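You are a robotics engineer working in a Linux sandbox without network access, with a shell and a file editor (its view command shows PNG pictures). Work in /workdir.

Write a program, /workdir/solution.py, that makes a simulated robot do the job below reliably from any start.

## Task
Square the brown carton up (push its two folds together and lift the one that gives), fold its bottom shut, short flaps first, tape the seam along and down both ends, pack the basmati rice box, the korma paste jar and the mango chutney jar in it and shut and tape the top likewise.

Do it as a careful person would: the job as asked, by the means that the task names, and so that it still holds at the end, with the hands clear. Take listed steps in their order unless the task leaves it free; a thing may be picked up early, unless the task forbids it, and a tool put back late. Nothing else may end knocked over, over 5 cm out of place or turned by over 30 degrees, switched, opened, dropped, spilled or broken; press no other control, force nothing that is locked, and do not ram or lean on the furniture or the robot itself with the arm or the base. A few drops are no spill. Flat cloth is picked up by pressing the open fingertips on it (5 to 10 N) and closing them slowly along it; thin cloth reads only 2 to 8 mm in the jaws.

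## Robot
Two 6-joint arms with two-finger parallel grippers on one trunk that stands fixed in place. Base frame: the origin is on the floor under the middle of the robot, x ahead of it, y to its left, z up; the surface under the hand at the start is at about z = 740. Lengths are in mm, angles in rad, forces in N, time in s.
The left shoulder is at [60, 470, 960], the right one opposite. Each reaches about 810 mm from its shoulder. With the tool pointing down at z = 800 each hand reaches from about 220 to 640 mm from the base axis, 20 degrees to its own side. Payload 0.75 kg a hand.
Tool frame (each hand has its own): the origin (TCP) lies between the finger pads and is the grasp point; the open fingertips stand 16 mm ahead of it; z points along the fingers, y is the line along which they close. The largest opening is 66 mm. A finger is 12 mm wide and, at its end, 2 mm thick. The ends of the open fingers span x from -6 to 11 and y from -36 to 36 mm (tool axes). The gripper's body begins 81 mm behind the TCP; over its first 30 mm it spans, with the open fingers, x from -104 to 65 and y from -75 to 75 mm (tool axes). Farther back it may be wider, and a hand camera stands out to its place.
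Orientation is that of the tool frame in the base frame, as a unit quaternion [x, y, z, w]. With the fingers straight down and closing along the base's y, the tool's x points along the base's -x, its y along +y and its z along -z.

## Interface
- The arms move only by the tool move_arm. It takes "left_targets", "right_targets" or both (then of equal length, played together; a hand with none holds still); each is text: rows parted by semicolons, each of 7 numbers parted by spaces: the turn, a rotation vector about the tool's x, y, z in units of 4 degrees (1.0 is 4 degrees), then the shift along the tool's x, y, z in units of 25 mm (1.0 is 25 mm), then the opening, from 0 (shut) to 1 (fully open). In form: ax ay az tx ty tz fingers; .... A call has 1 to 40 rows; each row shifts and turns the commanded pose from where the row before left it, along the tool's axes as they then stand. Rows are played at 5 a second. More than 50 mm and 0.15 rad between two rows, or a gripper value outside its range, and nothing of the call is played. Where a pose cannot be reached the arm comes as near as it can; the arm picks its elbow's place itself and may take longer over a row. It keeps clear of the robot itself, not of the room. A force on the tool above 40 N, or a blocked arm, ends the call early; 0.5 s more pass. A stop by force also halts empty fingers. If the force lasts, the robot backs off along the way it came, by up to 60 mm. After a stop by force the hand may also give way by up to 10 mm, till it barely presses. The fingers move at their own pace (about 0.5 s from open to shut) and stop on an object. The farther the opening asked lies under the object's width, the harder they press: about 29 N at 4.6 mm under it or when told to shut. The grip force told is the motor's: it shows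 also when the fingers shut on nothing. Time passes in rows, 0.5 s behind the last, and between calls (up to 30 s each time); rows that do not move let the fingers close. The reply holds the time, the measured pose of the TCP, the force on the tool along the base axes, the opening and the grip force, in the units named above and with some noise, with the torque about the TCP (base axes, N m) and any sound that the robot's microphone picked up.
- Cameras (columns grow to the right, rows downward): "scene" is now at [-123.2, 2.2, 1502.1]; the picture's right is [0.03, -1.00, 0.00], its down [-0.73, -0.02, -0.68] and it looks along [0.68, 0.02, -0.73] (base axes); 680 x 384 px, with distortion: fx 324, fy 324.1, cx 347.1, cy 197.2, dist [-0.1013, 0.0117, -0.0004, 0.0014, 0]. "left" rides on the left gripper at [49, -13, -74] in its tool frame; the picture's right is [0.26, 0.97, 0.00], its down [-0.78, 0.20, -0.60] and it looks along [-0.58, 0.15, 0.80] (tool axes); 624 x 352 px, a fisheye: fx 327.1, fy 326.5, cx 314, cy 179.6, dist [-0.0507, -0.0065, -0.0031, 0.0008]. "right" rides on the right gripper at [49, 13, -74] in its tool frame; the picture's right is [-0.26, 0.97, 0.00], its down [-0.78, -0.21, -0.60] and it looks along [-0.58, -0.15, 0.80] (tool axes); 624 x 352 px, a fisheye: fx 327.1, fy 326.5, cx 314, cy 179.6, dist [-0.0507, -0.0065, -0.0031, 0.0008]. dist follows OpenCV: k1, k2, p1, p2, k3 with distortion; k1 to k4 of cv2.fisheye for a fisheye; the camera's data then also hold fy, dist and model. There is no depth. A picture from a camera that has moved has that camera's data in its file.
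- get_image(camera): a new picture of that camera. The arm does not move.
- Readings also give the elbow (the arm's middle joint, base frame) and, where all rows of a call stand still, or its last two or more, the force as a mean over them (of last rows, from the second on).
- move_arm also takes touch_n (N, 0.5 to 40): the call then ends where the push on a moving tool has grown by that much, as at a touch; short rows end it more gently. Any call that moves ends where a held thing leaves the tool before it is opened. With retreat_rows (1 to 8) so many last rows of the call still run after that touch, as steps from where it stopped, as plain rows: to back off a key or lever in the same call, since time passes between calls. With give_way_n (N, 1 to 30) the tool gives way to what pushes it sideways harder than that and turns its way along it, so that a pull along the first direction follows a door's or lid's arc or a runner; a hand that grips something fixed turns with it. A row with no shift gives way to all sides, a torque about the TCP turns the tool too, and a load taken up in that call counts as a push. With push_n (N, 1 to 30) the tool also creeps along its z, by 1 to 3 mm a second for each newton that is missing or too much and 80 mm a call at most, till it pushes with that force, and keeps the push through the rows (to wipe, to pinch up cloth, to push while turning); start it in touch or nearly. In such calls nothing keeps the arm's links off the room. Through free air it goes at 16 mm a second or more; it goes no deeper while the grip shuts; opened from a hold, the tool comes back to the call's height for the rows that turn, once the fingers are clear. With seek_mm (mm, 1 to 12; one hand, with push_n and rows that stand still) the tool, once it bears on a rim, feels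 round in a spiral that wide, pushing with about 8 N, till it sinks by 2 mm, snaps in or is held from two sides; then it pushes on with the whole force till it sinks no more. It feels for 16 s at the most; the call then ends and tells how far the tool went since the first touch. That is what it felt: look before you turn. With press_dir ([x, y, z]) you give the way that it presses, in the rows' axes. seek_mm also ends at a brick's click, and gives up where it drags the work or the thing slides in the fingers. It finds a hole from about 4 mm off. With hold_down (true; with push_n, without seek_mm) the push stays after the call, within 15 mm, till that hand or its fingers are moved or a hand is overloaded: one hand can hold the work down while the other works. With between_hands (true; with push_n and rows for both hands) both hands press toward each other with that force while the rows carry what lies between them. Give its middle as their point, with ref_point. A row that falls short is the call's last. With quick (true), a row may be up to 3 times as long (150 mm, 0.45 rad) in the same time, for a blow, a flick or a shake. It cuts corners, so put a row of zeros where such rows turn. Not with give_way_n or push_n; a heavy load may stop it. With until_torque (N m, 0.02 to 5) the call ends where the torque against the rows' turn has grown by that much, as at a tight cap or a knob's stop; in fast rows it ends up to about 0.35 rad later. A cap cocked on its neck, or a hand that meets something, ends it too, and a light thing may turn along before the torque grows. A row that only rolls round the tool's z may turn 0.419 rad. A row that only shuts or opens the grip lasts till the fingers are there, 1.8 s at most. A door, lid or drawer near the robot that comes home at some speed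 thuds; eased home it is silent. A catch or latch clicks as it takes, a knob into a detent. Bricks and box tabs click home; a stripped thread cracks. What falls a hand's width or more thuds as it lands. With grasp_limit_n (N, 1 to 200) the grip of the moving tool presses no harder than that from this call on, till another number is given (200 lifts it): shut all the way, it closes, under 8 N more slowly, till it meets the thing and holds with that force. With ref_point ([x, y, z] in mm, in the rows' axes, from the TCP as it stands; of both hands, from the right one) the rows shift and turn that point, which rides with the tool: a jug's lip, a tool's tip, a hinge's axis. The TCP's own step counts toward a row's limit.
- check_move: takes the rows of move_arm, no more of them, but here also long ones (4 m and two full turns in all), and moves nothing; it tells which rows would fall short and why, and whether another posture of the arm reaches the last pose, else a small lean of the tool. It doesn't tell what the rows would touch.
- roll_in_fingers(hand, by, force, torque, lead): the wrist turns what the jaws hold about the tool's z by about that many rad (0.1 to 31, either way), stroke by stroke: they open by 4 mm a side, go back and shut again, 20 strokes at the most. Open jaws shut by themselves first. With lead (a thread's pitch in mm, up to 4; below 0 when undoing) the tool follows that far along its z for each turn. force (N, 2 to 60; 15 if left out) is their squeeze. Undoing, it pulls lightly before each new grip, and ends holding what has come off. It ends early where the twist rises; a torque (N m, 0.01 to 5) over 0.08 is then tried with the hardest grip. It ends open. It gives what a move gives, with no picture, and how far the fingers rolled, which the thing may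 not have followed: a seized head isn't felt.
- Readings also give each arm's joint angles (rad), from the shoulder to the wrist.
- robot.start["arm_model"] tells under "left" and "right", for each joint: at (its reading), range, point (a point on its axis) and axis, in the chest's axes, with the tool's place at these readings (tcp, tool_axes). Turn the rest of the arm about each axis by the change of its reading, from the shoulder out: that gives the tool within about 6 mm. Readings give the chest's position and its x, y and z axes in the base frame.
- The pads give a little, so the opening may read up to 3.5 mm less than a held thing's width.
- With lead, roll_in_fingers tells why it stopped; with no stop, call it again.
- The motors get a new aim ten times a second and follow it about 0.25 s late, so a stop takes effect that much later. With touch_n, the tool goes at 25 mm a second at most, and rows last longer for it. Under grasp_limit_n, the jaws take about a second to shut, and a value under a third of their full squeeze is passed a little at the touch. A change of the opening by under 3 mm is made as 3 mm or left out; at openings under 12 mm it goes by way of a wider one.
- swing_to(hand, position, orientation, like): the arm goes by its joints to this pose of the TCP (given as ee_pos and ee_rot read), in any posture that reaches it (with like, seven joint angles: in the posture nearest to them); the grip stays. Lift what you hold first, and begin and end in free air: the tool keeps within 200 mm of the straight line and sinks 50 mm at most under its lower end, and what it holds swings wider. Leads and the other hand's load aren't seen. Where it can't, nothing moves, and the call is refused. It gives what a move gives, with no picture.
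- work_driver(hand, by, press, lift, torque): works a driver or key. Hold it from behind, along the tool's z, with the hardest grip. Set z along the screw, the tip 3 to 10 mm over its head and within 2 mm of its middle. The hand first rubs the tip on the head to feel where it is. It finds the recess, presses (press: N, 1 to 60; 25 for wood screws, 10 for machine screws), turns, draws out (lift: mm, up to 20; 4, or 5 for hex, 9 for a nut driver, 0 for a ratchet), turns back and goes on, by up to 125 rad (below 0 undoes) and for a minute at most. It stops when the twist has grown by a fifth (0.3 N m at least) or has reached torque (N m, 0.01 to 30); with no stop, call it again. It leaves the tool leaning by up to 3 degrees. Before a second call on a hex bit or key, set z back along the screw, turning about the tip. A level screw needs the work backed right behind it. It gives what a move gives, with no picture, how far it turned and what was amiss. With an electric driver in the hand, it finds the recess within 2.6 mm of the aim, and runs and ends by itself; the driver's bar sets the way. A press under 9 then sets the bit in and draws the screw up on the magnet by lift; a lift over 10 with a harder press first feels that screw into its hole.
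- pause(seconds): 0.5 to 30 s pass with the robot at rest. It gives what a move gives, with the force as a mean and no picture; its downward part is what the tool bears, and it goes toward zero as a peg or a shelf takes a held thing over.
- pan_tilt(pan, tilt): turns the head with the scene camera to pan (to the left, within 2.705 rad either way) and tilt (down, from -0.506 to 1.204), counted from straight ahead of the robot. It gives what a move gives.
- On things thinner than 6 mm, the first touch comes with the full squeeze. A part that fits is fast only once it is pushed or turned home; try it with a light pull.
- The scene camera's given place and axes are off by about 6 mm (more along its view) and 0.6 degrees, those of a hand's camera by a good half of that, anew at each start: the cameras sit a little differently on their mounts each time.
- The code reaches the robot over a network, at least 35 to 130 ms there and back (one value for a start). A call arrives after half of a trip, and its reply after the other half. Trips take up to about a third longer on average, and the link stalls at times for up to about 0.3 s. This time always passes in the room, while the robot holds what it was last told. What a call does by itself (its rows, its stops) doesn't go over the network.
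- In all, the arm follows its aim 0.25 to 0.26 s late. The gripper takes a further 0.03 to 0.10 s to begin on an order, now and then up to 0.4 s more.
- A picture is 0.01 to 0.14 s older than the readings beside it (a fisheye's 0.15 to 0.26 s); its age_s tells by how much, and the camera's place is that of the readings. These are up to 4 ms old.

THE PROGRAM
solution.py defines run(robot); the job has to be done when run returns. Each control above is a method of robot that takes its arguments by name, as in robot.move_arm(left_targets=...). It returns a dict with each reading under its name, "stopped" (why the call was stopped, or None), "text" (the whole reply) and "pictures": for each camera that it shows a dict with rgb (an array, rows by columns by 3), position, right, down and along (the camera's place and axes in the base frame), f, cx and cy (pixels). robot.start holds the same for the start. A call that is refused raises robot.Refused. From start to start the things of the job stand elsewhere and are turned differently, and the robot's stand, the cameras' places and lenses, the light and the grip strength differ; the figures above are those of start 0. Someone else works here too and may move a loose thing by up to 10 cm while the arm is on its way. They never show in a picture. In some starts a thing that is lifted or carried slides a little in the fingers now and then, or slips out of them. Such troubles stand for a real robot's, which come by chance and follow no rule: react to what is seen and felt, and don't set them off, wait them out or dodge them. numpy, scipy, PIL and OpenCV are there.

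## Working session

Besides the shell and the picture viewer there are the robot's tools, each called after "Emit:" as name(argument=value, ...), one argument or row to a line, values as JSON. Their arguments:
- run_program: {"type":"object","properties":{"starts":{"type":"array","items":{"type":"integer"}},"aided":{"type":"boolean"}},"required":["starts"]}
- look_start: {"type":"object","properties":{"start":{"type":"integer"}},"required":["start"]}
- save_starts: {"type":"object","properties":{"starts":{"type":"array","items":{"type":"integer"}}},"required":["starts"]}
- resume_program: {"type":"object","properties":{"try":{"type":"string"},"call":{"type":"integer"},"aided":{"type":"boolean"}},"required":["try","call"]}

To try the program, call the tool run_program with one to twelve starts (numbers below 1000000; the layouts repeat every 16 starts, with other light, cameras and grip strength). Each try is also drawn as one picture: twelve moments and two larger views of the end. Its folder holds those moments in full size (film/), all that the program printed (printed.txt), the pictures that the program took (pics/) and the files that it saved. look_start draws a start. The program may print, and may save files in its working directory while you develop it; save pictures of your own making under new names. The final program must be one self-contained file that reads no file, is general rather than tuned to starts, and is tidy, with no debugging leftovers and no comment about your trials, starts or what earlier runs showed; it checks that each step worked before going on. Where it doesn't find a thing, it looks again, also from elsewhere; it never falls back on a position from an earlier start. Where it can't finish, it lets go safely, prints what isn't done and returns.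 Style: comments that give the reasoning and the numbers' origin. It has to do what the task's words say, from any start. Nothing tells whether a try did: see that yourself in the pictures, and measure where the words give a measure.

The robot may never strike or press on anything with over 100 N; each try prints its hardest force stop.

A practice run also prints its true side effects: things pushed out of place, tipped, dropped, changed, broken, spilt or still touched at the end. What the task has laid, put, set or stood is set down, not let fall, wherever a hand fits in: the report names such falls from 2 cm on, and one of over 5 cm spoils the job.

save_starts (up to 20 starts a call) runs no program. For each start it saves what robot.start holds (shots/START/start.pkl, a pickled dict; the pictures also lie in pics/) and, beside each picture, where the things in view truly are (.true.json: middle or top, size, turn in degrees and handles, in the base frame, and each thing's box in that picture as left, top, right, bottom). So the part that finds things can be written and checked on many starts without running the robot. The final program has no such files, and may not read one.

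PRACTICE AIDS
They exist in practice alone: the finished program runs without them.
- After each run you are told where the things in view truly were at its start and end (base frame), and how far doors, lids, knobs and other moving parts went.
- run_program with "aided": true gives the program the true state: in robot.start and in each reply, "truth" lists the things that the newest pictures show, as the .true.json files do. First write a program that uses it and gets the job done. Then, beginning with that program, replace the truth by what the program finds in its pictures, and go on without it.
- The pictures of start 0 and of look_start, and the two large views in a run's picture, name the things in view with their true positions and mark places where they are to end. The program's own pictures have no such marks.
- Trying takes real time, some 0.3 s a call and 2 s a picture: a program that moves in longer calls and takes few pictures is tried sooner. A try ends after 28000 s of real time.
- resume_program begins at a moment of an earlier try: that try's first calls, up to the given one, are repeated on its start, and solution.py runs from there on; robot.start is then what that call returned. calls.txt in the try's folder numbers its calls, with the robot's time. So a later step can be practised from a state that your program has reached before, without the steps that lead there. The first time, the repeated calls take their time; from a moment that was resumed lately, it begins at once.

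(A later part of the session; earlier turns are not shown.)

```bash
cd /workdir && sed -n 420,810p src/e_job.py
```

```text
                    break
        if arms.width("right") < 1.5:
            raise Setback("the bottom flap is not in the jaws")
        stand = STANDING_AT.at(-75 * cos(shear), 75 * sin(shear), HINGE[BOTTOM_UP] + 62)
        arms.glide({"right": [pinching(frame, flap(22, 75), 45), pinching(frame, flap(22, 105) + 15 * frame.w, 65),
                              pinching(STANDING_AT, stand + 50 * Z, 90)]}, step=15, spin=4, rest=1)
        arms.set_down({"right": stand[2] + 12})
        arms.let_go({"right": 0.45})
        arms.leave(["right"], TABLE + 300)

    def pinch_short_flaps(self, twist):
        """Takes both upper short flaps; gives the hands' poses for any place and shear of the carton."""
        arms, carton = self.arms, self.carton
        height = HINGE[carton.stance] - SHORT_DROP + 68
        # The inner fingers go down the middle of the wedge between a short flap and its long neighbour.
        slope = np.tan(np.radians(min(carton.shear, 45)))
        aside = np.clip(46 / slope - HALF_SHORT, 0, 38)
        opening = np.clip((HALF_SHORT + aside) * slope, 32, 52) / OPENING

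        def plain(frame, shear, s):
            jaws = heading(frame.psi + shear)
            return Pose(frame.at(s * HALF_LONG, 0, height) + aside * s * np.cross(jaws, Z), tool_axes(-Z, jaws))

        spin = both(lambda h, s: plain(carton.frame, carton.shear, s).axes.T
                    @ either_way(h, plain(carton.frame, carton.shear, s), twist).axes)

        def poses(frame, shear, up=0):
            def pose(h, s):
                p, axes, _ = plain(frame, shear, s)
                return within_reach(h, Pose(p + up * Z, axes @ spin[h]), axes[:, 1])
            return both(pose)

        hover = poses(carton.frame, carton.shear, 45)
        arms.come({h: pose.gripping(opening) for h, pose in hover.items()}, height + 45)
        self.confirm()
        arms.glide(poses(carton.frame, carton.shear), step=10, rest=1)
        arms.grip({h: 0 for h in HANDS})
        if min(map(arms.width, HANDS)) < 1.5:
            raise Setback("a short flap is not in the jaws")
        return poses

    def steer(self, poses):
        """Brings the pinched carton square to its place. The pads give in twist, so the eyes have the last word."""
        aim, across = WORK, WORK.psi + 90
        for _ in range(4):
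            self.arms.glide(poses(aim, across - aim.psi), step=8, spin=3, rest=1)
            frame = self.look_past_hands(frame=WORK, shear=90)
            if frame.near(WORK, 7, 2) and abs(self.carton.shear - 90.5) < 2.5:
                break
            aim = Frame(aim.c + WORK.c - frame.c, aim.psi + WORK.psi - frame.psi)
            across += WORK.psi + 90.5 - frame.psi - self.carton.shear

    def square(self):
        """Card springs back, so the corners are bent as far past square as they go."""
        poses = self.pinch_short_flaps(60)
        self.expect(frame=WORK, shear=85)
        halfway = Frame((STANDING_AT.c + WORK.c) / 2, WORK.psi / 2)
        ways = [poses(STANDING_AT, 90), poses(STANDING_AT, 146), poses(halfway, 146 - halfway.psi)]
        self.arms.glide({h: [way[h] for way in ways[:2]] for h in HANDS}, step=12, spin=4, rest=2)
        self.arms.glide(ways[2], step=12, spin=4)
        self.steer(poses)

    # --- flaps ---------------------------------------------------------------------------------

    # A fingertip's way round a short flap: the flap's angle, the radius, the hand's lean, the push in N.
    FOLD_IN = ((20, 64, 20, 2), (40, 62, 20, 3), (55, 60, 20, 3))
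    FOLD_DOWN = ((75, 59, 20, 1), (95, 58, 20))
    CREASE = ((120, 55, 14), (145, 50, 6), (165, 46, 0, -1), (190, 46, 0, -2))
    BACK_OUT = ((150, 46, 4), (115, 50, 12), (65, 52, 15))

    def fold_short_bottom(self):
        """Let go, the squared carton springs back by some 10 degrees, and then its short flaps jam on the long ones.

        So the left hand presses it on the table, while the outer one of the right fingers pushes
        the right flap far enough in to keep it square.
        """
        begun = max(self.carton.flaps[:2]) > 20
        if not begun:
            self.square()
        arms, frame, high = self.arms, self.carton.frame, HINGE[BOTTOM_UP] + 120
        self.expect(shear=90, flaps=(86, 86, 0, 0, 0, 0, 0, 0))
        aside = frame.local(arms.aim["right"].p)[1]

        def way(hand, *stages, **more):
            return [on_short_flap(hand, frame, BOTTOM_UP, *stage, **more) for stage in stages]

        def by_outer_finger(*stages):
            poses = []
            for jaws, *stage in stages:
                pose, = way("right", stage, gap=3, aside=np.interp(stage[0], (40, 95), (aside, 0)) * frame.w)
                inward = pose.axes[:, 1] * np.sign(pose.axes[:, 1] @ frame.u)
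                poses.append(pose.shifted(jaws / 2 * inward).gripping(jaws / OPENING))
            return poses

        if begun:
            arms.come({h: way(h, (0, 64, 20), gap=48)[0] for h in HANDS}, high)
            arms.glide({h: way(h, *self.FOLD_IN, *self.FOLD_DOWN) for h in HANDS}, step=7, spin=4)
        else:
            arms.shift({"left": Z * (arms.measured("left").p[2] - 6 - arms.aim["left"].p[2])
                        + overreach("left", arms.aim["left"].p, -3 * frame.u),
                        "right": overreach("right", arms.aim["right"].p, 3 * frame.u)}, step=6, rest=1)
            arms.glide({"right": by_outer_finger((14, 8, 54, 2, 3, -90), (30, 20, 56, 8, 3, -100),
                                                 (45, 40, 57, 15, 3, -115), (45, 53, 56, 20, 3))}, step=7, spin=4, rest=1)
            arms.let_go({"left": 0.6})
            arms.glide({"left": arms.raised("left", high)}, step=14)
            # Once it is let go, the right flap's spring pushes the light carton some 25 mm toward the left hand.
            arms.come({"left": way("left", (0, 64, 20), gap=48)[0]}, high)
            arms.glide({"left": way("left", *self.FOLD_IN)}, step=7, rest=1)
            arms.glide({"left": way("left", *self.FOLD_DOWN, (100, 57, 20)),
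                        "right": by_outer_finger((45, 77, 57, 20, 1), (30, 95, 57, 20), (0, 100, 57, 20))},
                       step=7, spin=4, rest=2)
        arms.glide({h: way(h, *self.CREASE) for h in HANDS}, step=7, spin=4, rest=3)
        arms.glide({h: way(h, *self.BACK_OUT) for h in HANDS}, step=8, spin=4)
        arms.leave(HANDS, high)

    def fold_long_bottom(self):
        arms, frame = self.arms, self.carton.frame
        arms.come(both(lambda h, s: on_long_flap(h, frame, BOTTOM_UP, 0, gap=30)), HINGE[BOTTOM_UP] + 115)
        self.confirm()
        self.expect(flaps=(90, 90, 48, 48, 0, 0, 0, 0))
        arms.glide(both(lambda h, s: [on_long_flap(h, frame, BOTTOM_UP, a) for a in (0, 20, 40, 60, 75, 90, 100)]),
                   step=7, rest=5)
        arms.glide(both(lambda h, s: on_long_flap(h, frame, BOTTOM_UP, 50, up=30)), step=10)
        arms.leave(HANDS, HINGE[BOTTOM_UP] + 105)

    def splay(self):
        """Bends the top flaps outward, short ones first, so that the gripper can reach down between them."""
        self.slide_home()
        arms = self.arms
        for pair, half, drop, most, lean, camera, flaps in (
                ("u", HALF_LONG, SHORT_DROP, 78, 14, -135, (-35, -35, *self.carton.flaps[6:])),
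                ("w", HALF_SHORT, 0, 90, 18, 135, (-35, -35, -40, -40))):
            frame = self.look() if pair == "w" else self.carton.frame

            def way(*stages):
                return both(lambda h, s: [on_flap(h, frame, s * getattr(frame, pair), half, HINGE[UPRIGHT] - drop,
                                                  -angle, 54, lean, camera, gap=-gap) for angle, gap in stages])

            arms.come({h: poses[0] for h, poses in way((0, 16)).items()}, HINGE[UPRIGHT] + 120)
            self.expect(flaps=(90, 90, 90, 90, *flaps))
            arms.glide(way(*[(angle, 5) for angle in np.linspace(15, most, 5)]), step=7, rest=3)
            arms.glide(way((most - 25, 12), (40, 12), (15, 12)), step=10)
            arms.leave(HANDS, HINGE[UPRIGHT] + 120)

    def fold_top(self):
        arms, frame = self.arms, self.carton.frame
        high = HINGE[UPRIGHT] + 120

        def short(hand, *stages, **more):
            aside = 22 * frame.w if hand == "left" else 0
            return [on_short_flap(hand, frame, UPRIGHT, *stage, aside=aside, **more) for stage in stages]

        arms.come({h: short(h, (-60, 83, 20), gap=0)[0] for h in HANDS}, high)
        self.confirm()
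        self.expect(flaps=(90, 90, 90, 90, 90, 90, 50, 50))
        arms.glide({h: short(h, (-25, 64, 20), (-5, 64, 20), *self.FOLD_IN, *self.FOLD_DOWN) for h in HANDS}, step=7, spin=4)
        arms.glide({"left": short("left", *[(112, 52, 12)] * 4), "right": short("right", *self.CREASE)},
                   step=7, spin=4, rest=3)
        arms.glide({"right": short("right", *self.BACK_OUT)}, step=8, spin=4)
        for hand in ("right", "left"):
            arms.leave([hand], high)
            arms.come({hand: on_long_flap(hand, frame, UPRIGHT, -62, 86, gap=0)}, high)
            arms.glide({hand: [on_long_flap(hand, frame, UPRIGHT, a) for a in (-22, -5, 20, 45, 70, 90, 102)]},
                       step=7, rest=3)
        arms.glide(both(lambda h, s: on_long_flap(h, frame, UPRIGHT, 50, up=30)), step=10)
        arms.leave(HANDS, high)

    # --- tape ----------------------------------------------------------------------------------

    def take_gun(self, gun):
        arms = self.arms

        def grip_on(gun):
            return Pose(gun.at(HANDLE_U, -50, TABLE + 28), turn(Z, gun.psi + 180) @ DOWN @ turn(Y, GUN_LEAN), 0.9)

        arms.swing({"right": grip_on(gun).shifted(200 * Z)})
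        arms.glide({"right": grip_on(gun).shifted(60 * Z)}, step=20, rest=1)
        gun = self.eyes.gun_under_hand(gun)
        grip = grip_on(gun)
        # One fingertip ends only 13 mm from the roll, so the hand comes down farther back.
        arms.glide({"right": grip.shifted(45 * Z - 16 * gun.w)}, step=8, rest=1)
        arms.settle({"right": grip.p - 16 * gun.w})
        low = arms.aim["right"].shifted(-45 * Z)
        arms.glide({"right": [low, low.shifted(16 * gun.w)]}, step=10, rest=1)
        arms.grip({"right": 0})
        if not 17 < arms.width("right") < 27:
            raise Setback("the tape gun's handle is not in the jaws")
        self.gun_rest = self.gun_rest or arms.measured("right")._replace(axes=grip.axes)
        self.roller = ROLLER
        arms.shift({"right": 200 * Z}, step=12)

    def put_gun_back(self):
        arms, rest = self.arms, self.gun_rest
        arms.swing({"right": rest.shifted(200 * Z)}, step=25, spin=6)
        arms.glide({"right": rest.shifted(30 * Z)}, step=12, rest=1)
        arms.settle({"right": rest.p})
        arms.set_down({"right": rest.p[2]})
        arms.grip({"right": 0.8})
        self.gun_rest = None
        arms.shift({"right": 150 * Z}, step=15)
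        arms.put_at("right", HOME["right"])

    def gun_pose(self, frame, u, w, z, tilt):
        nose = -Z * cos(tilt) + frame.u * sin(tilt)
        axes = tool_axes(frame.w, np.cross(frame.w, nose)) @ turn(Y, GUN_LEAN)
        return Pose(frame.at(u, w, z) - axes @ self.roller, axes)

    def roller_at(self, frame):
        pose = self.arms.measured("right")
        return frame.local(pose.p + pose.axes @ self.roller)

    def roll(self, frame, u=0, w=0, z=0, tilt=0, push=None, step=5, rest=0):
        """Shifts the roller and tilts the gun about it; with push (a force), pressing all the way."""
        aim = self.arms.aim["right"]
        axes = turn(frame.w, tilt) @ aim.axes
        goal = Pose(aim.p + (aim.axes - axes) @ self.roller + u * frame.u + w * frame.w + z * Z, axes)
        options = {} if push is None else dict(push_n=norm(push), press_dir=(aim.axes.T @ unit(push)).tolist())
        self.arms.glide({"right": goal}, step=step, spin=3, rest=rest, **options)
        if push is not None:
            self.arms.aim["right"] = self.arms.aim["right"]._replace(p=self.arms.measured("right").p + 8 * unit(push))

    def place_roller(self, frame, u, z, doubt):
        for _ in range(2):
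            self.roller = self.eyes.roller(self.roller, doubt)
            miss, doubt = vec(u, 0, z) - self.roller_at(frame), 5
            if norm(miss) < 5:
                break
            self.roll(frame, *miss, step=8, rest=1)

    def press_on(self, tip, outward, lean):
        arms = self.arms
        hover = fingers_at("left", tip, outward, lean, 0, grip=1)
        arms.glide({"left": hover}, step=12, spin=5, rest=1)
        arms.settle({"left": hover.p})

    def tape(self):
        self.slide_home()
        arms, frame, gun, loose = self.arms, self.carton.frame, self.eyes.gun(), self.carton.flaps
        top = HINGE[self.carton.stance] + 2
        shut = (90,) * 8 if self.carton.stance == UPRIGHT else (90, 90, 90, 90, 0, 0, 0, 0)

        seam = fingers_at("left", frame.at(72, 0, top + 75), frame.u, 30, 0, grip=1)
        arms.come({"left": seam}, top + 100)
        arms.settle({"left": seam.p})
        self.confirm()
        arms.shift({"left": -82 * Z}, step=8, rest=1)
        arms.grip({"left": 0.66})
        frame = self.look_past_hands(flaps=shut)
        self.carton = self.carton._replace(flaps=loose)

        self.take_gun(gun)
        arms.swing({"right": self.gun_pose(frame, -175, -40, top + 20, 22)}, step=25, spin=6)
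        arms.glide({"right": self.gun_pose(frame, -170, 0, top - 10, 25)}, step=12, rest=1)
        self.place_roller(frame, -165, top - 10, 12)
        self.place_roller(frame, -152, top - 56, 5)
        self.roll(frame, u=-116 - self.roller_at(frame)[0])
        self.roll(frame, push=5 * frame.u, rest=5)
        self.roller = self.eyes.roller(self.roller, 6, (frame.at(-123, 0, 0), frame.u))
        for z in (top - 30, top - 6):
            _, w, now = self.roller_at(frame)
            self.roll(frame, w=-0.5 * w, z=z - now, push=5 * frame.u, step=4)
        for _ in range(4):
            _, w, z = self.roller_at(frame)
            if z > top + 8:
                break
            self.roll(frame, w=-0.5 * w, z=top + 16 - z, step=4)
        self.roll(frame, u=max(0, -88 - self.roller_at(frame)[0]), tilt=-15)

        def touch_down(doubt):
            self.roll(frame, z=-6, push=-4 * Z, step=3, rest=4)
            self.roller = self.eyes.roller(self.roller, doubt, ((top + 14) * Z, Z))

        def along(*stops):
            for stop in stops:
                u, w, _ = self.roller_at(frame)
                self.roll(frame, u=stop - u, w=-0.7 * w, push=-3.5 * Z, step=6)

        touch_down(6)
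        along(-104, -45, 15)
        arms.shift({"left": 45 * Z}, step=12)
        self.press_on(frame.at(45, 52, top + 35), frame.w, 45)
        arms.shift({"left": -42 * Z}, step=8, rest=1)
        frame = self.eyes.carton_by_hands(self.expected).frame
        for _ in range(2):
            self.roll(frame, tilt=-33, push=-3.5 * Z)
            self.roller = self.eyes.roller(self.roller, 8, ((top + 14) * Z, Z))
            along(max(15, self.roller_at(frame)[0]) + 20)
        along(112)
        self.roll(frame, u=16, z=-8, step=3)
        self.roll(frame, z=-12, push=-5 * frame.u, step=3, rest=2)
        for _ in range(3):
            _, w, z = self.roller_at(frame)
            self.roll(frame, w=-0.5 * w, z=max(-24, top - 62 - z), push=-5 * frame.u, step=4)
        self.roll(frame, u=30, rest=1)
        for _ in range(4):
            aim = arms.aim["right"]
            arms.glide({"right": Pose(aim.p + 25 * Z, turn(frame.w, 10) @ aim.axes)}, spin=3, rest=1)
        arms.put_at("right", arms.measured("right"))
        arms.glide({"right": [self.gun_pose(frame, 170, 0, top + 70, -10), self.gun_pose(frame, 60, -150, top + 80, 0)]},
                   step=18)
        arms.leave(["left"], top + 100)
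        self.put_gun_back()
        self.look()
        seam, *ends = self.eyes.tape_on(self.carton)
        if seam < 0.95 or min(ends) < 30:
            raise Setback(f"the tape covers {seam:.0%} of the seam and {ends} mm of the ends")
        self.carton = self.expected = self.carton._replace(flaps=shut)
        self.taped.append(self.carton.stance)

    # --- turning over --------------------------------------------------------------------------

    def take_by_the_ends(self, w, z):
        """Squeezes the end walls between two fingertips, 17 mm of overreach giving about 10 N.

        Gives a function that moves the fingertips through stages of frame, w, z and gap from the walls.
        """
        arms, frame = self.arms, self.carton.frame

        def poses(frame, w, z, gap=-17):
            return both(lambda h, s: fingers_at(h, frame.at(s * (HALF_LONG + CARD + gap), w, z),
                                                frame.u if s > 0 else -unit(frame.u + 0.5 * frame.w),
                                                35, -90 if s > 0 else 180))

        hover = poses(frame, w, z, 22)
        arms.come(hover, HINGE[self.carton.stance] + 100)
        arms.settle({h: pose.p for h, pose in hover.items()}, weights=(1, 1, 1), within=7)
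        self.confirm()
        offset = {h: arms.aim[h].p - hover[h].p for h in HANDS}

        def through(*stages, **options):
            ways = [poses(*stage) for stage in stages]
            arms.glide({h: [way[h].shifted(offset[h]) for way in ways] for h in HANDS}, **options)

        through((frame, w, z), step=5, rest=2)
        return through

    def slide_home(self):
        """Slides the carton back to its place when the work has pushed it off."""
        for _ in range(3):
            frame = self.carton.frame
            if frame.near(WORK, 14, 4):
                return
            z = HINGE[self.carton.stance] - 22
            through = self.take_by_the_ends(0, z)
            self.expect(frame=WORK)
            through((WORK, 4, z), step=6, spin=2, rest=1)
            through((WORK, 4, z, 25), step=7)
            self.arms.leave(HANDS, HINGE[self.carton.stance] + 100)
            self.look()

    def tip_over(self):
        frame, w, z = self.carton.frame, -60, TABLE + 113
        through = self.take_by_the_ends(w, z)
        self.expect(stance=ON_SIDE, frame=Frame(WORK.at(0, 35, 0), WORK.psi))
        through(*[(frame, w + dw, z + dz) for dw, dz in ((2, 15), (7, 30), (20, 50), (45, 72), (75, 85))], step=5, rest=2)
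        through((WORK, 10, TABLE + 105 - w), (WORK, 10, TABLE + 78 - w), step=7, spin=2, rest=1)
        through((WORK, 10, TABLE + 80 - w, 25), step=8)
        self.arms.leave(HANDS, TABLE + 230)

    def set_upright(self):
        arms, frame = self.arms, self.carton.frame

        def pose(frame, w, z, pitch):
            p, axes, _ = pinching(frame, frame.at(0, w, z), pitch, -22)
            return within_reach("right", Pose(p, axes @ turn(Z, 180)), axes[:, 1])

        before = pose(frame, -HALF_WALL - 105, 912, 40).gripping(1)
        arms.swing({"right": pose(frame, -HALF_WALL - 110, 1000, 45).gripping(1)})
        arms.glide({"right": before}, step=20, rest=1)
        arms.settle({"right": before.p}, weights=(1, 1, 1))
        self.confirm()
        self.expect(stance=UPRIGHT, frame=WORK)
        arms.shift({"right": 48 * frame.w - 12 * Z}, step=10, rest=1)
        arms.grip({"right": 0})
        if arms.width("right") < 1.5:
            raise Setback("the top flap is not in the jaws")
        arms.glide({"right": [pose(frame, -HALF_WALL - 50, 950, 58), pose(frame, -HALF_WALL - 15, 1005, 80),
                              pose(WORK, -45, 1015, 88)]}, step=10, spin=4, rest=2)
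        arms.glide({"right": [pose(WORK, w, z, pitch) for w, z, pitch in
                              ((-35, 980, 88), (16, 960, 88), (55, 930, 85), (77, 903, 82))]}, step=8, rest=1)
        arms.let_go({"right": 0.6})
        arms.leave(["right"], TABLE + 220)


def run(robot):
    job = Job(robot)
    try:
        job.work()
    except (GiveUp, Setback) as reason:
        job.stand_back()
        print(f"Stopped: {reason}. Not done: {', '.join(job.to_do())}.")
```

```bash
cd /workdir && cat src/d1_camera.py src/d2_things.py
```

```text
# ------------------------------------------------------------------------------------------------
# Pictures
# ------------------------------------------------------------------------------------------------

class View:
    """A picture with its camera's geometry. mend is a small turn of the camera, found by calibration."""

    def __init__(self, picture, mend=np.eye(3), scale=1):
        self.rgb = cv2.resize(np.float32(picture["rgb"]), None, fx=scale, fy=scale, interpolation=cv2.INTER_AREA)
        self.eye = vec(*picture["position"])
        a, _, b = np.linalg.svd(np.column_stack([picture["right"], picture["down"], picture["along"]]))
        self.axes = a @ b @ mend
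        self.focal = scale * vec(picture["f"], picture["fy"])
        self.middle = scale * (vec(picture["cx"], picture["cy"]) + 0.5) - 0.5
        self.dist, self.fisheye = vec(*picture["dist"]), picture["model"] == "fisheye"

    def pixels(self, points):
        x, y, z = np.moveaxis((points - self.eye) @ self.axes, -1, 0)
        k = self.dist
        if self.fisheye:
            r = np.hypot(x, y) + 1e-9
            t = np.arctan2(r, z)
            scale = t * np.polyval([*k[::-1], 1], t * t) / r
            return np.stack([x * scale, y * scale], -1) * self.focal + self.middle
        x, y = x / z, y / z
        r2 = x * x + y * y
        scale = 1 + r2 * (k[0] + r2 * (k[1] + r2 * k[4]))
        return np.stack([x * scale + 2 * k[2] * x * y + k[3] * (r2 + 2 * x * x),
                         y * scale + k[2] * (r2 + 2 * y * y) + 2 * k[3] * x * y], -1) * self.focal + self.middle

    def rays(self, pixels):
        matrix = np.vstack([np.column_stack([np.diag(self.focal), self.middle]), Z])
        undistort = cv2.fisheye.undistortPoints if self.fisheye else cv2.undistortPoints
        flat = undistort(np.asarray(pixels, float).reshape(-1, 1, 2), matrix, self.dist).reshape(np.shape(pixels))
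        return np.concatenate([flat, np.ones_like(flat[..., :1])], -1) @ self.axes.T

    def onto(self, points, origin, normal):
        """The points, moved along their lines of sight into a plane."""
        rays = points - self.eye
        return self.eye + rays * ((origin - self.eye) @ normal / (rays @ normal))[..., None]

    def sample(self, image, points):
        """An image of the picture's size, read off where the points appear; 0 outside it."""
        return read_off(image, self.pixels(points))


def read_off(image, pixels):
    flat = np.float32(pixels).reshape(-1, 2)
    rows = np.pad(flat, ((0, -len(flat) % 1024), (0, 0))).reshape(-1, 1024, 2)
    values = cv2.remap(np.float32(image), rows, None, cv2.INTER_LINEAR).reshape(-1, *image.shape[2:])
    return values[:len(flat)].reshape(*pixels.shape[:-1], *image.shape[2:])


def fingertip_in(view, empty, pose):
    """The pixel of a shut hand's fingertips, and where the readings put it; None if it can't be made out.

    The fingers are a dark wedge that the picture without hands doesn't have.
    """
    tip = pose.p + TIP * pose.axes[:, 2]
    ahead = unit(view.pixels(tip) - view.pixels(pose.p))
    expected = max(view.pixels(tip + np.outer((-6, 6), pose.axes[:, 0])), key=ahead.dot)
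    offsets = np.stack(np.meshgrid(*[np.arange(-22, 22, 0.5)] * 2), -1)
    now, before = (read_off(v.rgb, expected + offsets).max(-1) for v in (view, empty))
    dark = ndimage.binary_opening((now < 0.55 * before) & (now < 0.45 * np.percentile(before, 80)), np.ones((2, 2)))
    labels, count = ndimage.label(dark)
    if not count:
        return None
    wedge = offsets[labels == np.bincount(labels.ravel())[1:].argmax() + 1]
    end = wedge[wedge @ ahead > (wedge @ ahead).max() - 0.7].mean(0)
    return (expected + end, expected) if len(wedge) > 600 and norm(end) < 15 else None


def camera_mend(view, pairs):
    """The small turn of the camera that brings expected pixels onto the seen ones.

    The hands are truly about 2 pixels from their readings; the camera's axes are off by about 0.6 degrees.
    """
    seen, expected = (view.rays(np.array(pixels)) @ view.axes for pixels in zip(*pairs))

    def misses(spin):
        turned = expected @ Rotation.from_rotvec(spin).as_matrix()
        return np.concatenate([((turned / turned[:, 2:] - seen)[:, :2] * view.focal).ravel() / 2,
                               np.degrees(spin) / (0.7, 0.7, 0.35)])

    return Rotation.from_rotvec(optimize.least_squares(misses, np.zeros(3), loss="soft_l1").x).as_matrix()


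def blurred(image, sigma):
    return cv2.GaussianBlur(np.float32(image), (0, 0), sigma)


class Edges:
    """A picture's edges as a field of doubled angles, which tells an edge's direction but not its sign or strength."""

    def __init__(self, view):
        self.view = view
        red, green, blue = np.moveaxis(np.log(blurred(view.rgb, 0.7) + 10), -1, 0)
        # Card differs from pine more in hue than in brightness, so hue counts more.
        channels = np.dstack([(red + green + blue) / 3, 2 * (red - green), 1.5 * (green - blue)])
        dx, dy = (cv2.Sobel(channels, cv2.CV_32F, *order, scale=1 / 8) for order in ((1, 0), (0, 1)))
        field = np.dstack([(dx * dx - dy * dy).sum(-1), (2 * dx * dy).sum(-1)])
        field /= (dx * dx + dy * dy).sum(-1, keepdims=True) + 0.025 ** 2
        # The robot is dark and grey, and what it hides neither speaks for a fit nor against it.
        robot = ndimage.binary_opening((red - blue < 0.4) & (red < np.percentile(red, 80) - 0.6), np.ones((3, 3)))
        free = np.float32(~ndimage.binary_dilation(robot, iterations=2))[..., None]
        field = (field - blurred(field, 8)) * free
        self.fine, self.coarse = (np.dstack([blurred(field, sigma) * gain, free]) for sigma, gain in ((0.6, 1), (2, 1.8)))

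    def support(self, points, tangents, field):
        """For each point of an outline, how well the picture shows an edge there: about 0.5 if so, -0.12 if not."""
        pixels = self.view.pixels(points)
        x, y = np.moveaxis(self.view.pixels(points + tangents) - pixels, -1, 0)
        a, b, free = np.moveaxis(read_off(field, pixels), -1, 0)
        return (a * (y * y - x * x) - b * 2 * x * y) / (x * x + y * y + 1e-3) - 0.12 * free


# Colours as log(red / green) and log(green / blue), which shade leaves alone. Taken against the
# table's, they hardly depend on the light either. Each is given by its middle and its spread.
PINE = (0.24, 0.45)
GOLD = ((0.15, 0.55), (0.17, 0.33))
CHUTNEY = ((0.45, 0.22), (0.2, 0.27))
BLUE = ((-0.45, -0.95), (0.5, 0.5))
COOL = ((-0.4, -0.8), (0.6, 0.66))
RED = ((0.9, -0.05), (0.5, 0.3))
ORANGE = ((0.33, 0.6), (0.2, 0.35))


def tints(view):
    red, green, blue = np.moveaxis(np.log(blurred(view.rgb, 0.6) + 10), -1, 0)
    tint = np.dstack([red - green, green - blue])
    pine = (abs(tint - PINE) < (0.1, 0.15)).all(-1)
    return tint - (np.median(tint[pine], 0) if pine.any() else PINE)


def coloured(tint, colour):
    """1 where a picture has the colour, fading to 0 beyond the colour's spread."""
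    middle, spread = colour
    return np.float32(np.clip(0.5 + 2 * (1 - np.linalg.norm((tint - middle) / spread, axis=-1)), 0, 1))


def arc(radius, z, start=0, end=360, count=24, middle=(0, 0)):
    """Points (u, w, z) round a circle, counted from the direction w."""
    angles = start + (np.arange(count) + 0.5) * (end - start) / count
    return np.column_stack([middle[0] + radius * sin(angles), middle[1] + radius * cos(angles), np.full(count, z)])


def patch(us, ws, zs):
    return np.stack(np.meshgrid(us, ws, zs), -1).reshape(-1, 3)


def turned(points, places):
    """Points or directions (u, w, z) in the axes of each of some places, which are rows of x, y, psi and rise."""
    c, s, zero = cos(places[:, 2]), sin(places[:, 2]), np.zeros(len(places))
    return np.float32(points) @ np.float32([[-s, c, zero], [c, s, zero], [zero, zero, zero + 1]]).transpose(2, 0, 1)


def placed(points, places):
    return turned(points, places) + np.float32(places[:, None, (0, 1, 3)])


def shows(view, image, points, places):
    """For each place, the mean of an image over the points."""
    return view.sample(image, placed(points, places)).mean(-1)


def lattice(middle, halves, counts):
    axes = [np.linspace(-half, half, 2 * count + 1) if half else [0] for half, count in zip(halves, counts)]
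    return np.stack(np.meshgrid(*axes), -1).reshape(-1, len(halves)) + middle


def climb(score, options, halves, rounds=4):
    """The best of some rows of numbers, made better on ever finer lattices; gives its score, too."""
    for k in range(rounds + 1):
        scores = score(options)
        best = options[scores.argmax()]
        options = lattice(best, np.array(halves) / 2 ** k, [2] * len(best))
    return scores.max(), best


def rim(view, corners):
    """Points on the outline of a convex body, and at each of them the way outward in the picture."""
    pixels = view.pixels(corners)
    hull = cv2.convexHull(np.float32(pixels), returnPoints=False)[:, 0]
    sides = pixels[np.roll(hull, -1)] - pixels[hull]
    lengths = np.linalg.norm(sides, axis=1)
    way = np.arange(1, lengths.sum(), 2)
    k = np.searchsorted(lengths.cumsum(), way)
    back = ((lengths.cumsum()[k] - way) / lengths[k])[:, None]
    return corners[hull[k]] * back + corners[np.roll(hull, -1)[k]] * (1 - back), sides[k, ::-1] * (1, -1) / lengths[k, None]


def jar_in(view, name):
    """A gold lid on a body of the jar's colour, with something else around it. Gives a score of up to 1, too."""
    tint = tints(view)
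    gold, chutney = coloured(tint, GOLD), coloured(tint, CHUTNEY)
    body, either = (gold - chutney if name == KORMA else chutney - gold / 2), np.maximum(gold, chutney)
    lid = np.vstack([arc(19, GOOD_TOP, count=12), arc(10, GOOD_TOP, count=6)])
    front = np.vstack([arc(JAR_RADIUS, TABLE + z, 110, 250, 7) for z in (28, 40)])
    beside = np.vstack([arc(30, GOOD_TOP, -90, 90, 10), patch((-34, 34), 0, TABLE + vec(20, 32, 44))])

    def score(spots):
        away = np.degrees(np.arctan2(*(spots - view.eye[:2]).T[::-1]))
        places = np.column_stack([spots, away, 0 * away])
        return (0.55 * shows(view, gold, lid, places) + 0.45 * shows(view, body, front, places)
                - 0.6 * shows(view, either, beside, places))

    spots = lattice((480, 200), (300, 480), (60, 96))
    spots = spots[view.sample(blurred(gold, 3), np.insert(spots, 2, GOOD_TOP, 1)) > 0.3]
    if not len(spots):
        return 0, None
    fit, spot = climb(score, spots, (4, 4), 2)
    return fit, Good(level(spot), 0)


def rice_in(view):
    """The only blue thing: a box whose top and outline are cooler than the table. Gives a score of up to 1, too."""
    tint = tints(view)
    blue, cool = coloured(tint, BLUE), coloured(tint, COOL)
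    spots = np.insert(lattice((480, 200), (300, 480), (60, 96)), 2, TABLE + 45, 1)
    rough = spots[view.sample(blurred(blue, 12), spots).argmax()]
    if view.sample(blurred(blue, 12), rough[None])[0] < 0.04:
        return 0, None
    long, short = RICE_HALF
    corners = patch((-short, short), (-long, long), (TABLE, GOOD_TOP))
    top = patch(np.linspace(4 - short, short - 4, 4), np.linspace(4 - long, long - 4, 8), GOOD_TOP)
    options = []
    for yaw in range(0, 180, 4):
        places = lattice((*rough[:2], yaw, 0), (36, 27, 0, 0), (12, 9, 0, 0))
        points, outward = rim(view, placed(corners, places[len(places) // 2][None])[0])
        pixels = view.pixels(points - level(rough) + places[:, None, (0, 1, 3)])
        scores = ((read_off(cool, pixels - 1.5 * outward) - read_off(cool + 2 * blue, pixels + 1.5 * outward)).mean(-1)
                  + shows(view, cool, top, places)) / 2
        options.append((scores.max(), Good(level(places[scores.argmax()]), yaw)))
    return max(options, key=lambda option: option[0])


def top_in(view, name, good):
    """A lid or the box's top from close above. Its size tells its height, which comes as the result's z."""
    edges = Edges(view)
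    image = blurred(coloured(tints(view), BLUE if name == RICE else GOLD), 2)
    if name == RICE:
        yaw, spin, tangents = good.yaw, 4, np.repeat([Y, X], (24, 24), 0)
        inner, line, outer = (np.vstack([patch((-short, short), np.linspace(-48, 48, 12), GOOD_TOP),
                                         patch(np.linspace(-20, 20, 12), (-long, long), GOOD_TOP)])
                              for long, short in RICE_HALF + vec(-2, 0, 2)[:, None])
    else:
        # On its near side the lid is seen against the jar, so only the far side has a contrast in colour.
        yaw, spin, tangents = bearing(good.p - view.eye), 0, arc(1, 0, 90, 450, 48)
        line = arc(LID_RADIUS, GOOD_TOP, count=48)
        inner, outer = (arc(LID_RADIUS + more, GOOD_TOP, -110, 110) for more in (-2, 2))

    def score(places):
        return (shows(view, image, inner, places) - shows(view, image, outer, places)
                + edges.support(placed(line, places), turned(tangents, places), edges.coarse).mean(-1))

    fit, (x, y, yaw, rise) = climb(score, lattice((*good.p[:2], yaw, -2), (28, 28, 2 * spin, 14), (14, 14, 2, 2)),
                                   (2, 2, spin, 6))
    return fit, Good(vec(x, y, rise), yaw)


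def gun_in(view):
    """The tape gun as it lies: a red hub in an orange roll, and a red handle. Gives a score of up to 1, too."""
    tint = tints(view)
    red, orange = coloured(tint, RED), coloured(tint, ORANGE)
    top = TABLE + 55

    def roll(places, middle=(0, 0)):
        return (shows(view, red, arc(32, top, middle=middle), places) + shows(view, orange, arc(46, top, middle=middle), places)) / 2

    _, hub = climb(roll, lattice((480, -400, 0, 0), (300, 400, 0, 0), (40, 50, 0, 0)), (6, 6, 0, 0), 2)
    along = np.linspace(*HANDLE_W, 12)[1:-1]

    def whole(places):
        return (roll(places, ROLL) + shows(view, red, patch(HANDLE_U + vec(-6, 6), along, HANDLE_TOP - 8), places)
                - shows(view, red, patch(HANDLE_U + vec(-24, 24), along, HANDLE_TOP - 16), places)) / 2

    turns = [(*Frame(hub, psi).at(-ROLL[0], -ROLL[1], 0)[:2], psi, 0) for psi in range(-180, 180, 3)]
    fit, (x, y, psi, _) = climb(whole, np.array(turns), (3, 3, 2, 0), 2)
    return fit, Frame((x, y), psi)


def handle_in(view, gun):
    """The gun's frame from the outline of its red handle, seen from close above. Gives a score of up to 1, too."""
    red = blurred(coloured(tints(view), RED), 1.5)
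    front = HANDLE_W[1]
    inner, outer = (np.vstack([patch(HANDLE_U + vec(-1, 1) * (HANDLE_HALF + more), np.linspace(front - 80, front - 6, 12), HANDLE_TOP - 3),
                               patch(HANDLE_U + np.linspace(-6, 6, 12), front + more, HANDLE_TOP - 3)]) for more in (-1.5, 1.5))
    fit, (x, y, psi, _) = climb(lambda places: shows(view, red, inner, places) - shows(view, red, outer, places),
                                lattice((*gun.c[:2], gun.psi, 0), (44, 44, 16, 0), (22, 22, 8, 0)), (2, 2, 2, 6))
    return fit, Frame((x, y), psi)


def roller_in(view, axes, roller, doubt):
    """Where the held gun's roller is, given the gun's axes and the roller's place within some doubt (mm).

    The outlines of roll and handle are fitted by a turn about the roll and a shift across the line
    of sight. The picture tells nothing of the distance, which stays as expected. Gives a score, too.
    """
    tint = tints(view)
    red, orange = coloured(tint, RED), coloured(tint, ORANGE)
    free = np.float32((tint.sum(-1) > -0.25) | (view.rgb[..., 0] > 0.6 * np.percentile(view.rgb[..., 0], 80)))
    middle = roller + axes @ (vec(*ROLL, 0) - vec(*NOSE, 0))
    bodies = ((np.maximum(orange, red), np.vstack([arc(54, z, middle=ROLL) for z in (-24, 24)])),
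              (red, patch(HANDLE_U + vec(-10, 10), HANDLE_W, (-15, 14))))
    parts = [(image, *rim(view, middle + (body - vec(*ROLL, 0)) @ axes.T)) for image, body in bodies]
    across = tool_axes(middle - view.eye, Z)[:, :2].T

    def moved(points, options):
        spin = Rotation.from_rotvec(np.radians(options[:, 2:])).as_matrix()
        return middle + (points - middle) @ spin.transpose(0, 2, 1) + (options[:, :2] @ across)[:, None]

    def score(options):
        total = -0.02 * ((options / (doubt, doubt, 5, 5, 5)) ** 2).sum(1)
        for image, points, outward in parts:
            pixels = view.pixels(moved(points, options))
            inside, outside = pixels - 1.5 * outward, pixels + 1.5 * outward
            total += ((read_off(image, inside) - read_off(image, outside)) * read_off(free, outside)
                      + 0.5 * read_off(image, pixels - 4 * outward)).mean(-1)
        return total

    fit, best = climb(score, lattice(np.zeros(5), (3 * doubt, 3 * doubt, 0, 0, 0), (12, 12, 0, 0, 0)), (6, 6, 6, 6, 6), 3)
    return fit, moved(roller[None], best[None])[0, 0]


def room_in(view, name, good):
    """A function that tells how far points on the table are from anything but bare pine and the given good."""
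    step, (x0, y0) = 3, (120, -60)
    x, y = np.mgrid[x0:760:step, y0:640:step]
    table = np.dstack([x, y, np.full(x.shape, TABLE)])
    tint = view.sample(tints(view), table)
    bright = view.sample(np.log(blurred(view.rgb[..., 1], 0.6) + 10), table)
    # Wooden things have the table's colour, but unlike its grain, their edges also run away from the robot.
    edgy = abs(cv2.Sobel(blurred(bright, 1), cv2.CV_32F, 1, 0, scale=1 / 8))
    taken = (tint.sum(-1) > 0.33) | (tint.sum(-1) < -0.3) | (edgy > 0.055) | (bright < np.median(bright) - 1)
    # The red candles stand in a holder of pine, which reaches some 25 mm beyond them.
    taken |= ndimage.binary_dilation(coloured(tint, RED) > 0.5, iterations=8)
    own = np.vstack([arc(JAR_RADIUS + 9, z) + middle for middle in discs(name, level(good.p), good.yaw) for z in (TABLE, GOOD_TOP)])
    hidden = cv2.convexHull(np.int32((view.onto(own, TABLE * Z, Z)[:, 1::-1] - (y0, x0)) / step))
    taken = ndimage.binary_opening(cv2.fillConvexPoly(np.uint8(taken), hidden, 0), np.ones((2, 2)))
    # Knots in the wood are smaller than 400 square mm.
    labels, _ = ndimage.label(taken, np.ones((3, 3)))
    room = step * ndimage.distance_transform_edt(~taken | (np.bincount(labels.ravel())[labels] * step ** 2 < 400))
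    return lambda points: read_off(room, (points[:, 1::-1] - (y0, x0)) / step)
```

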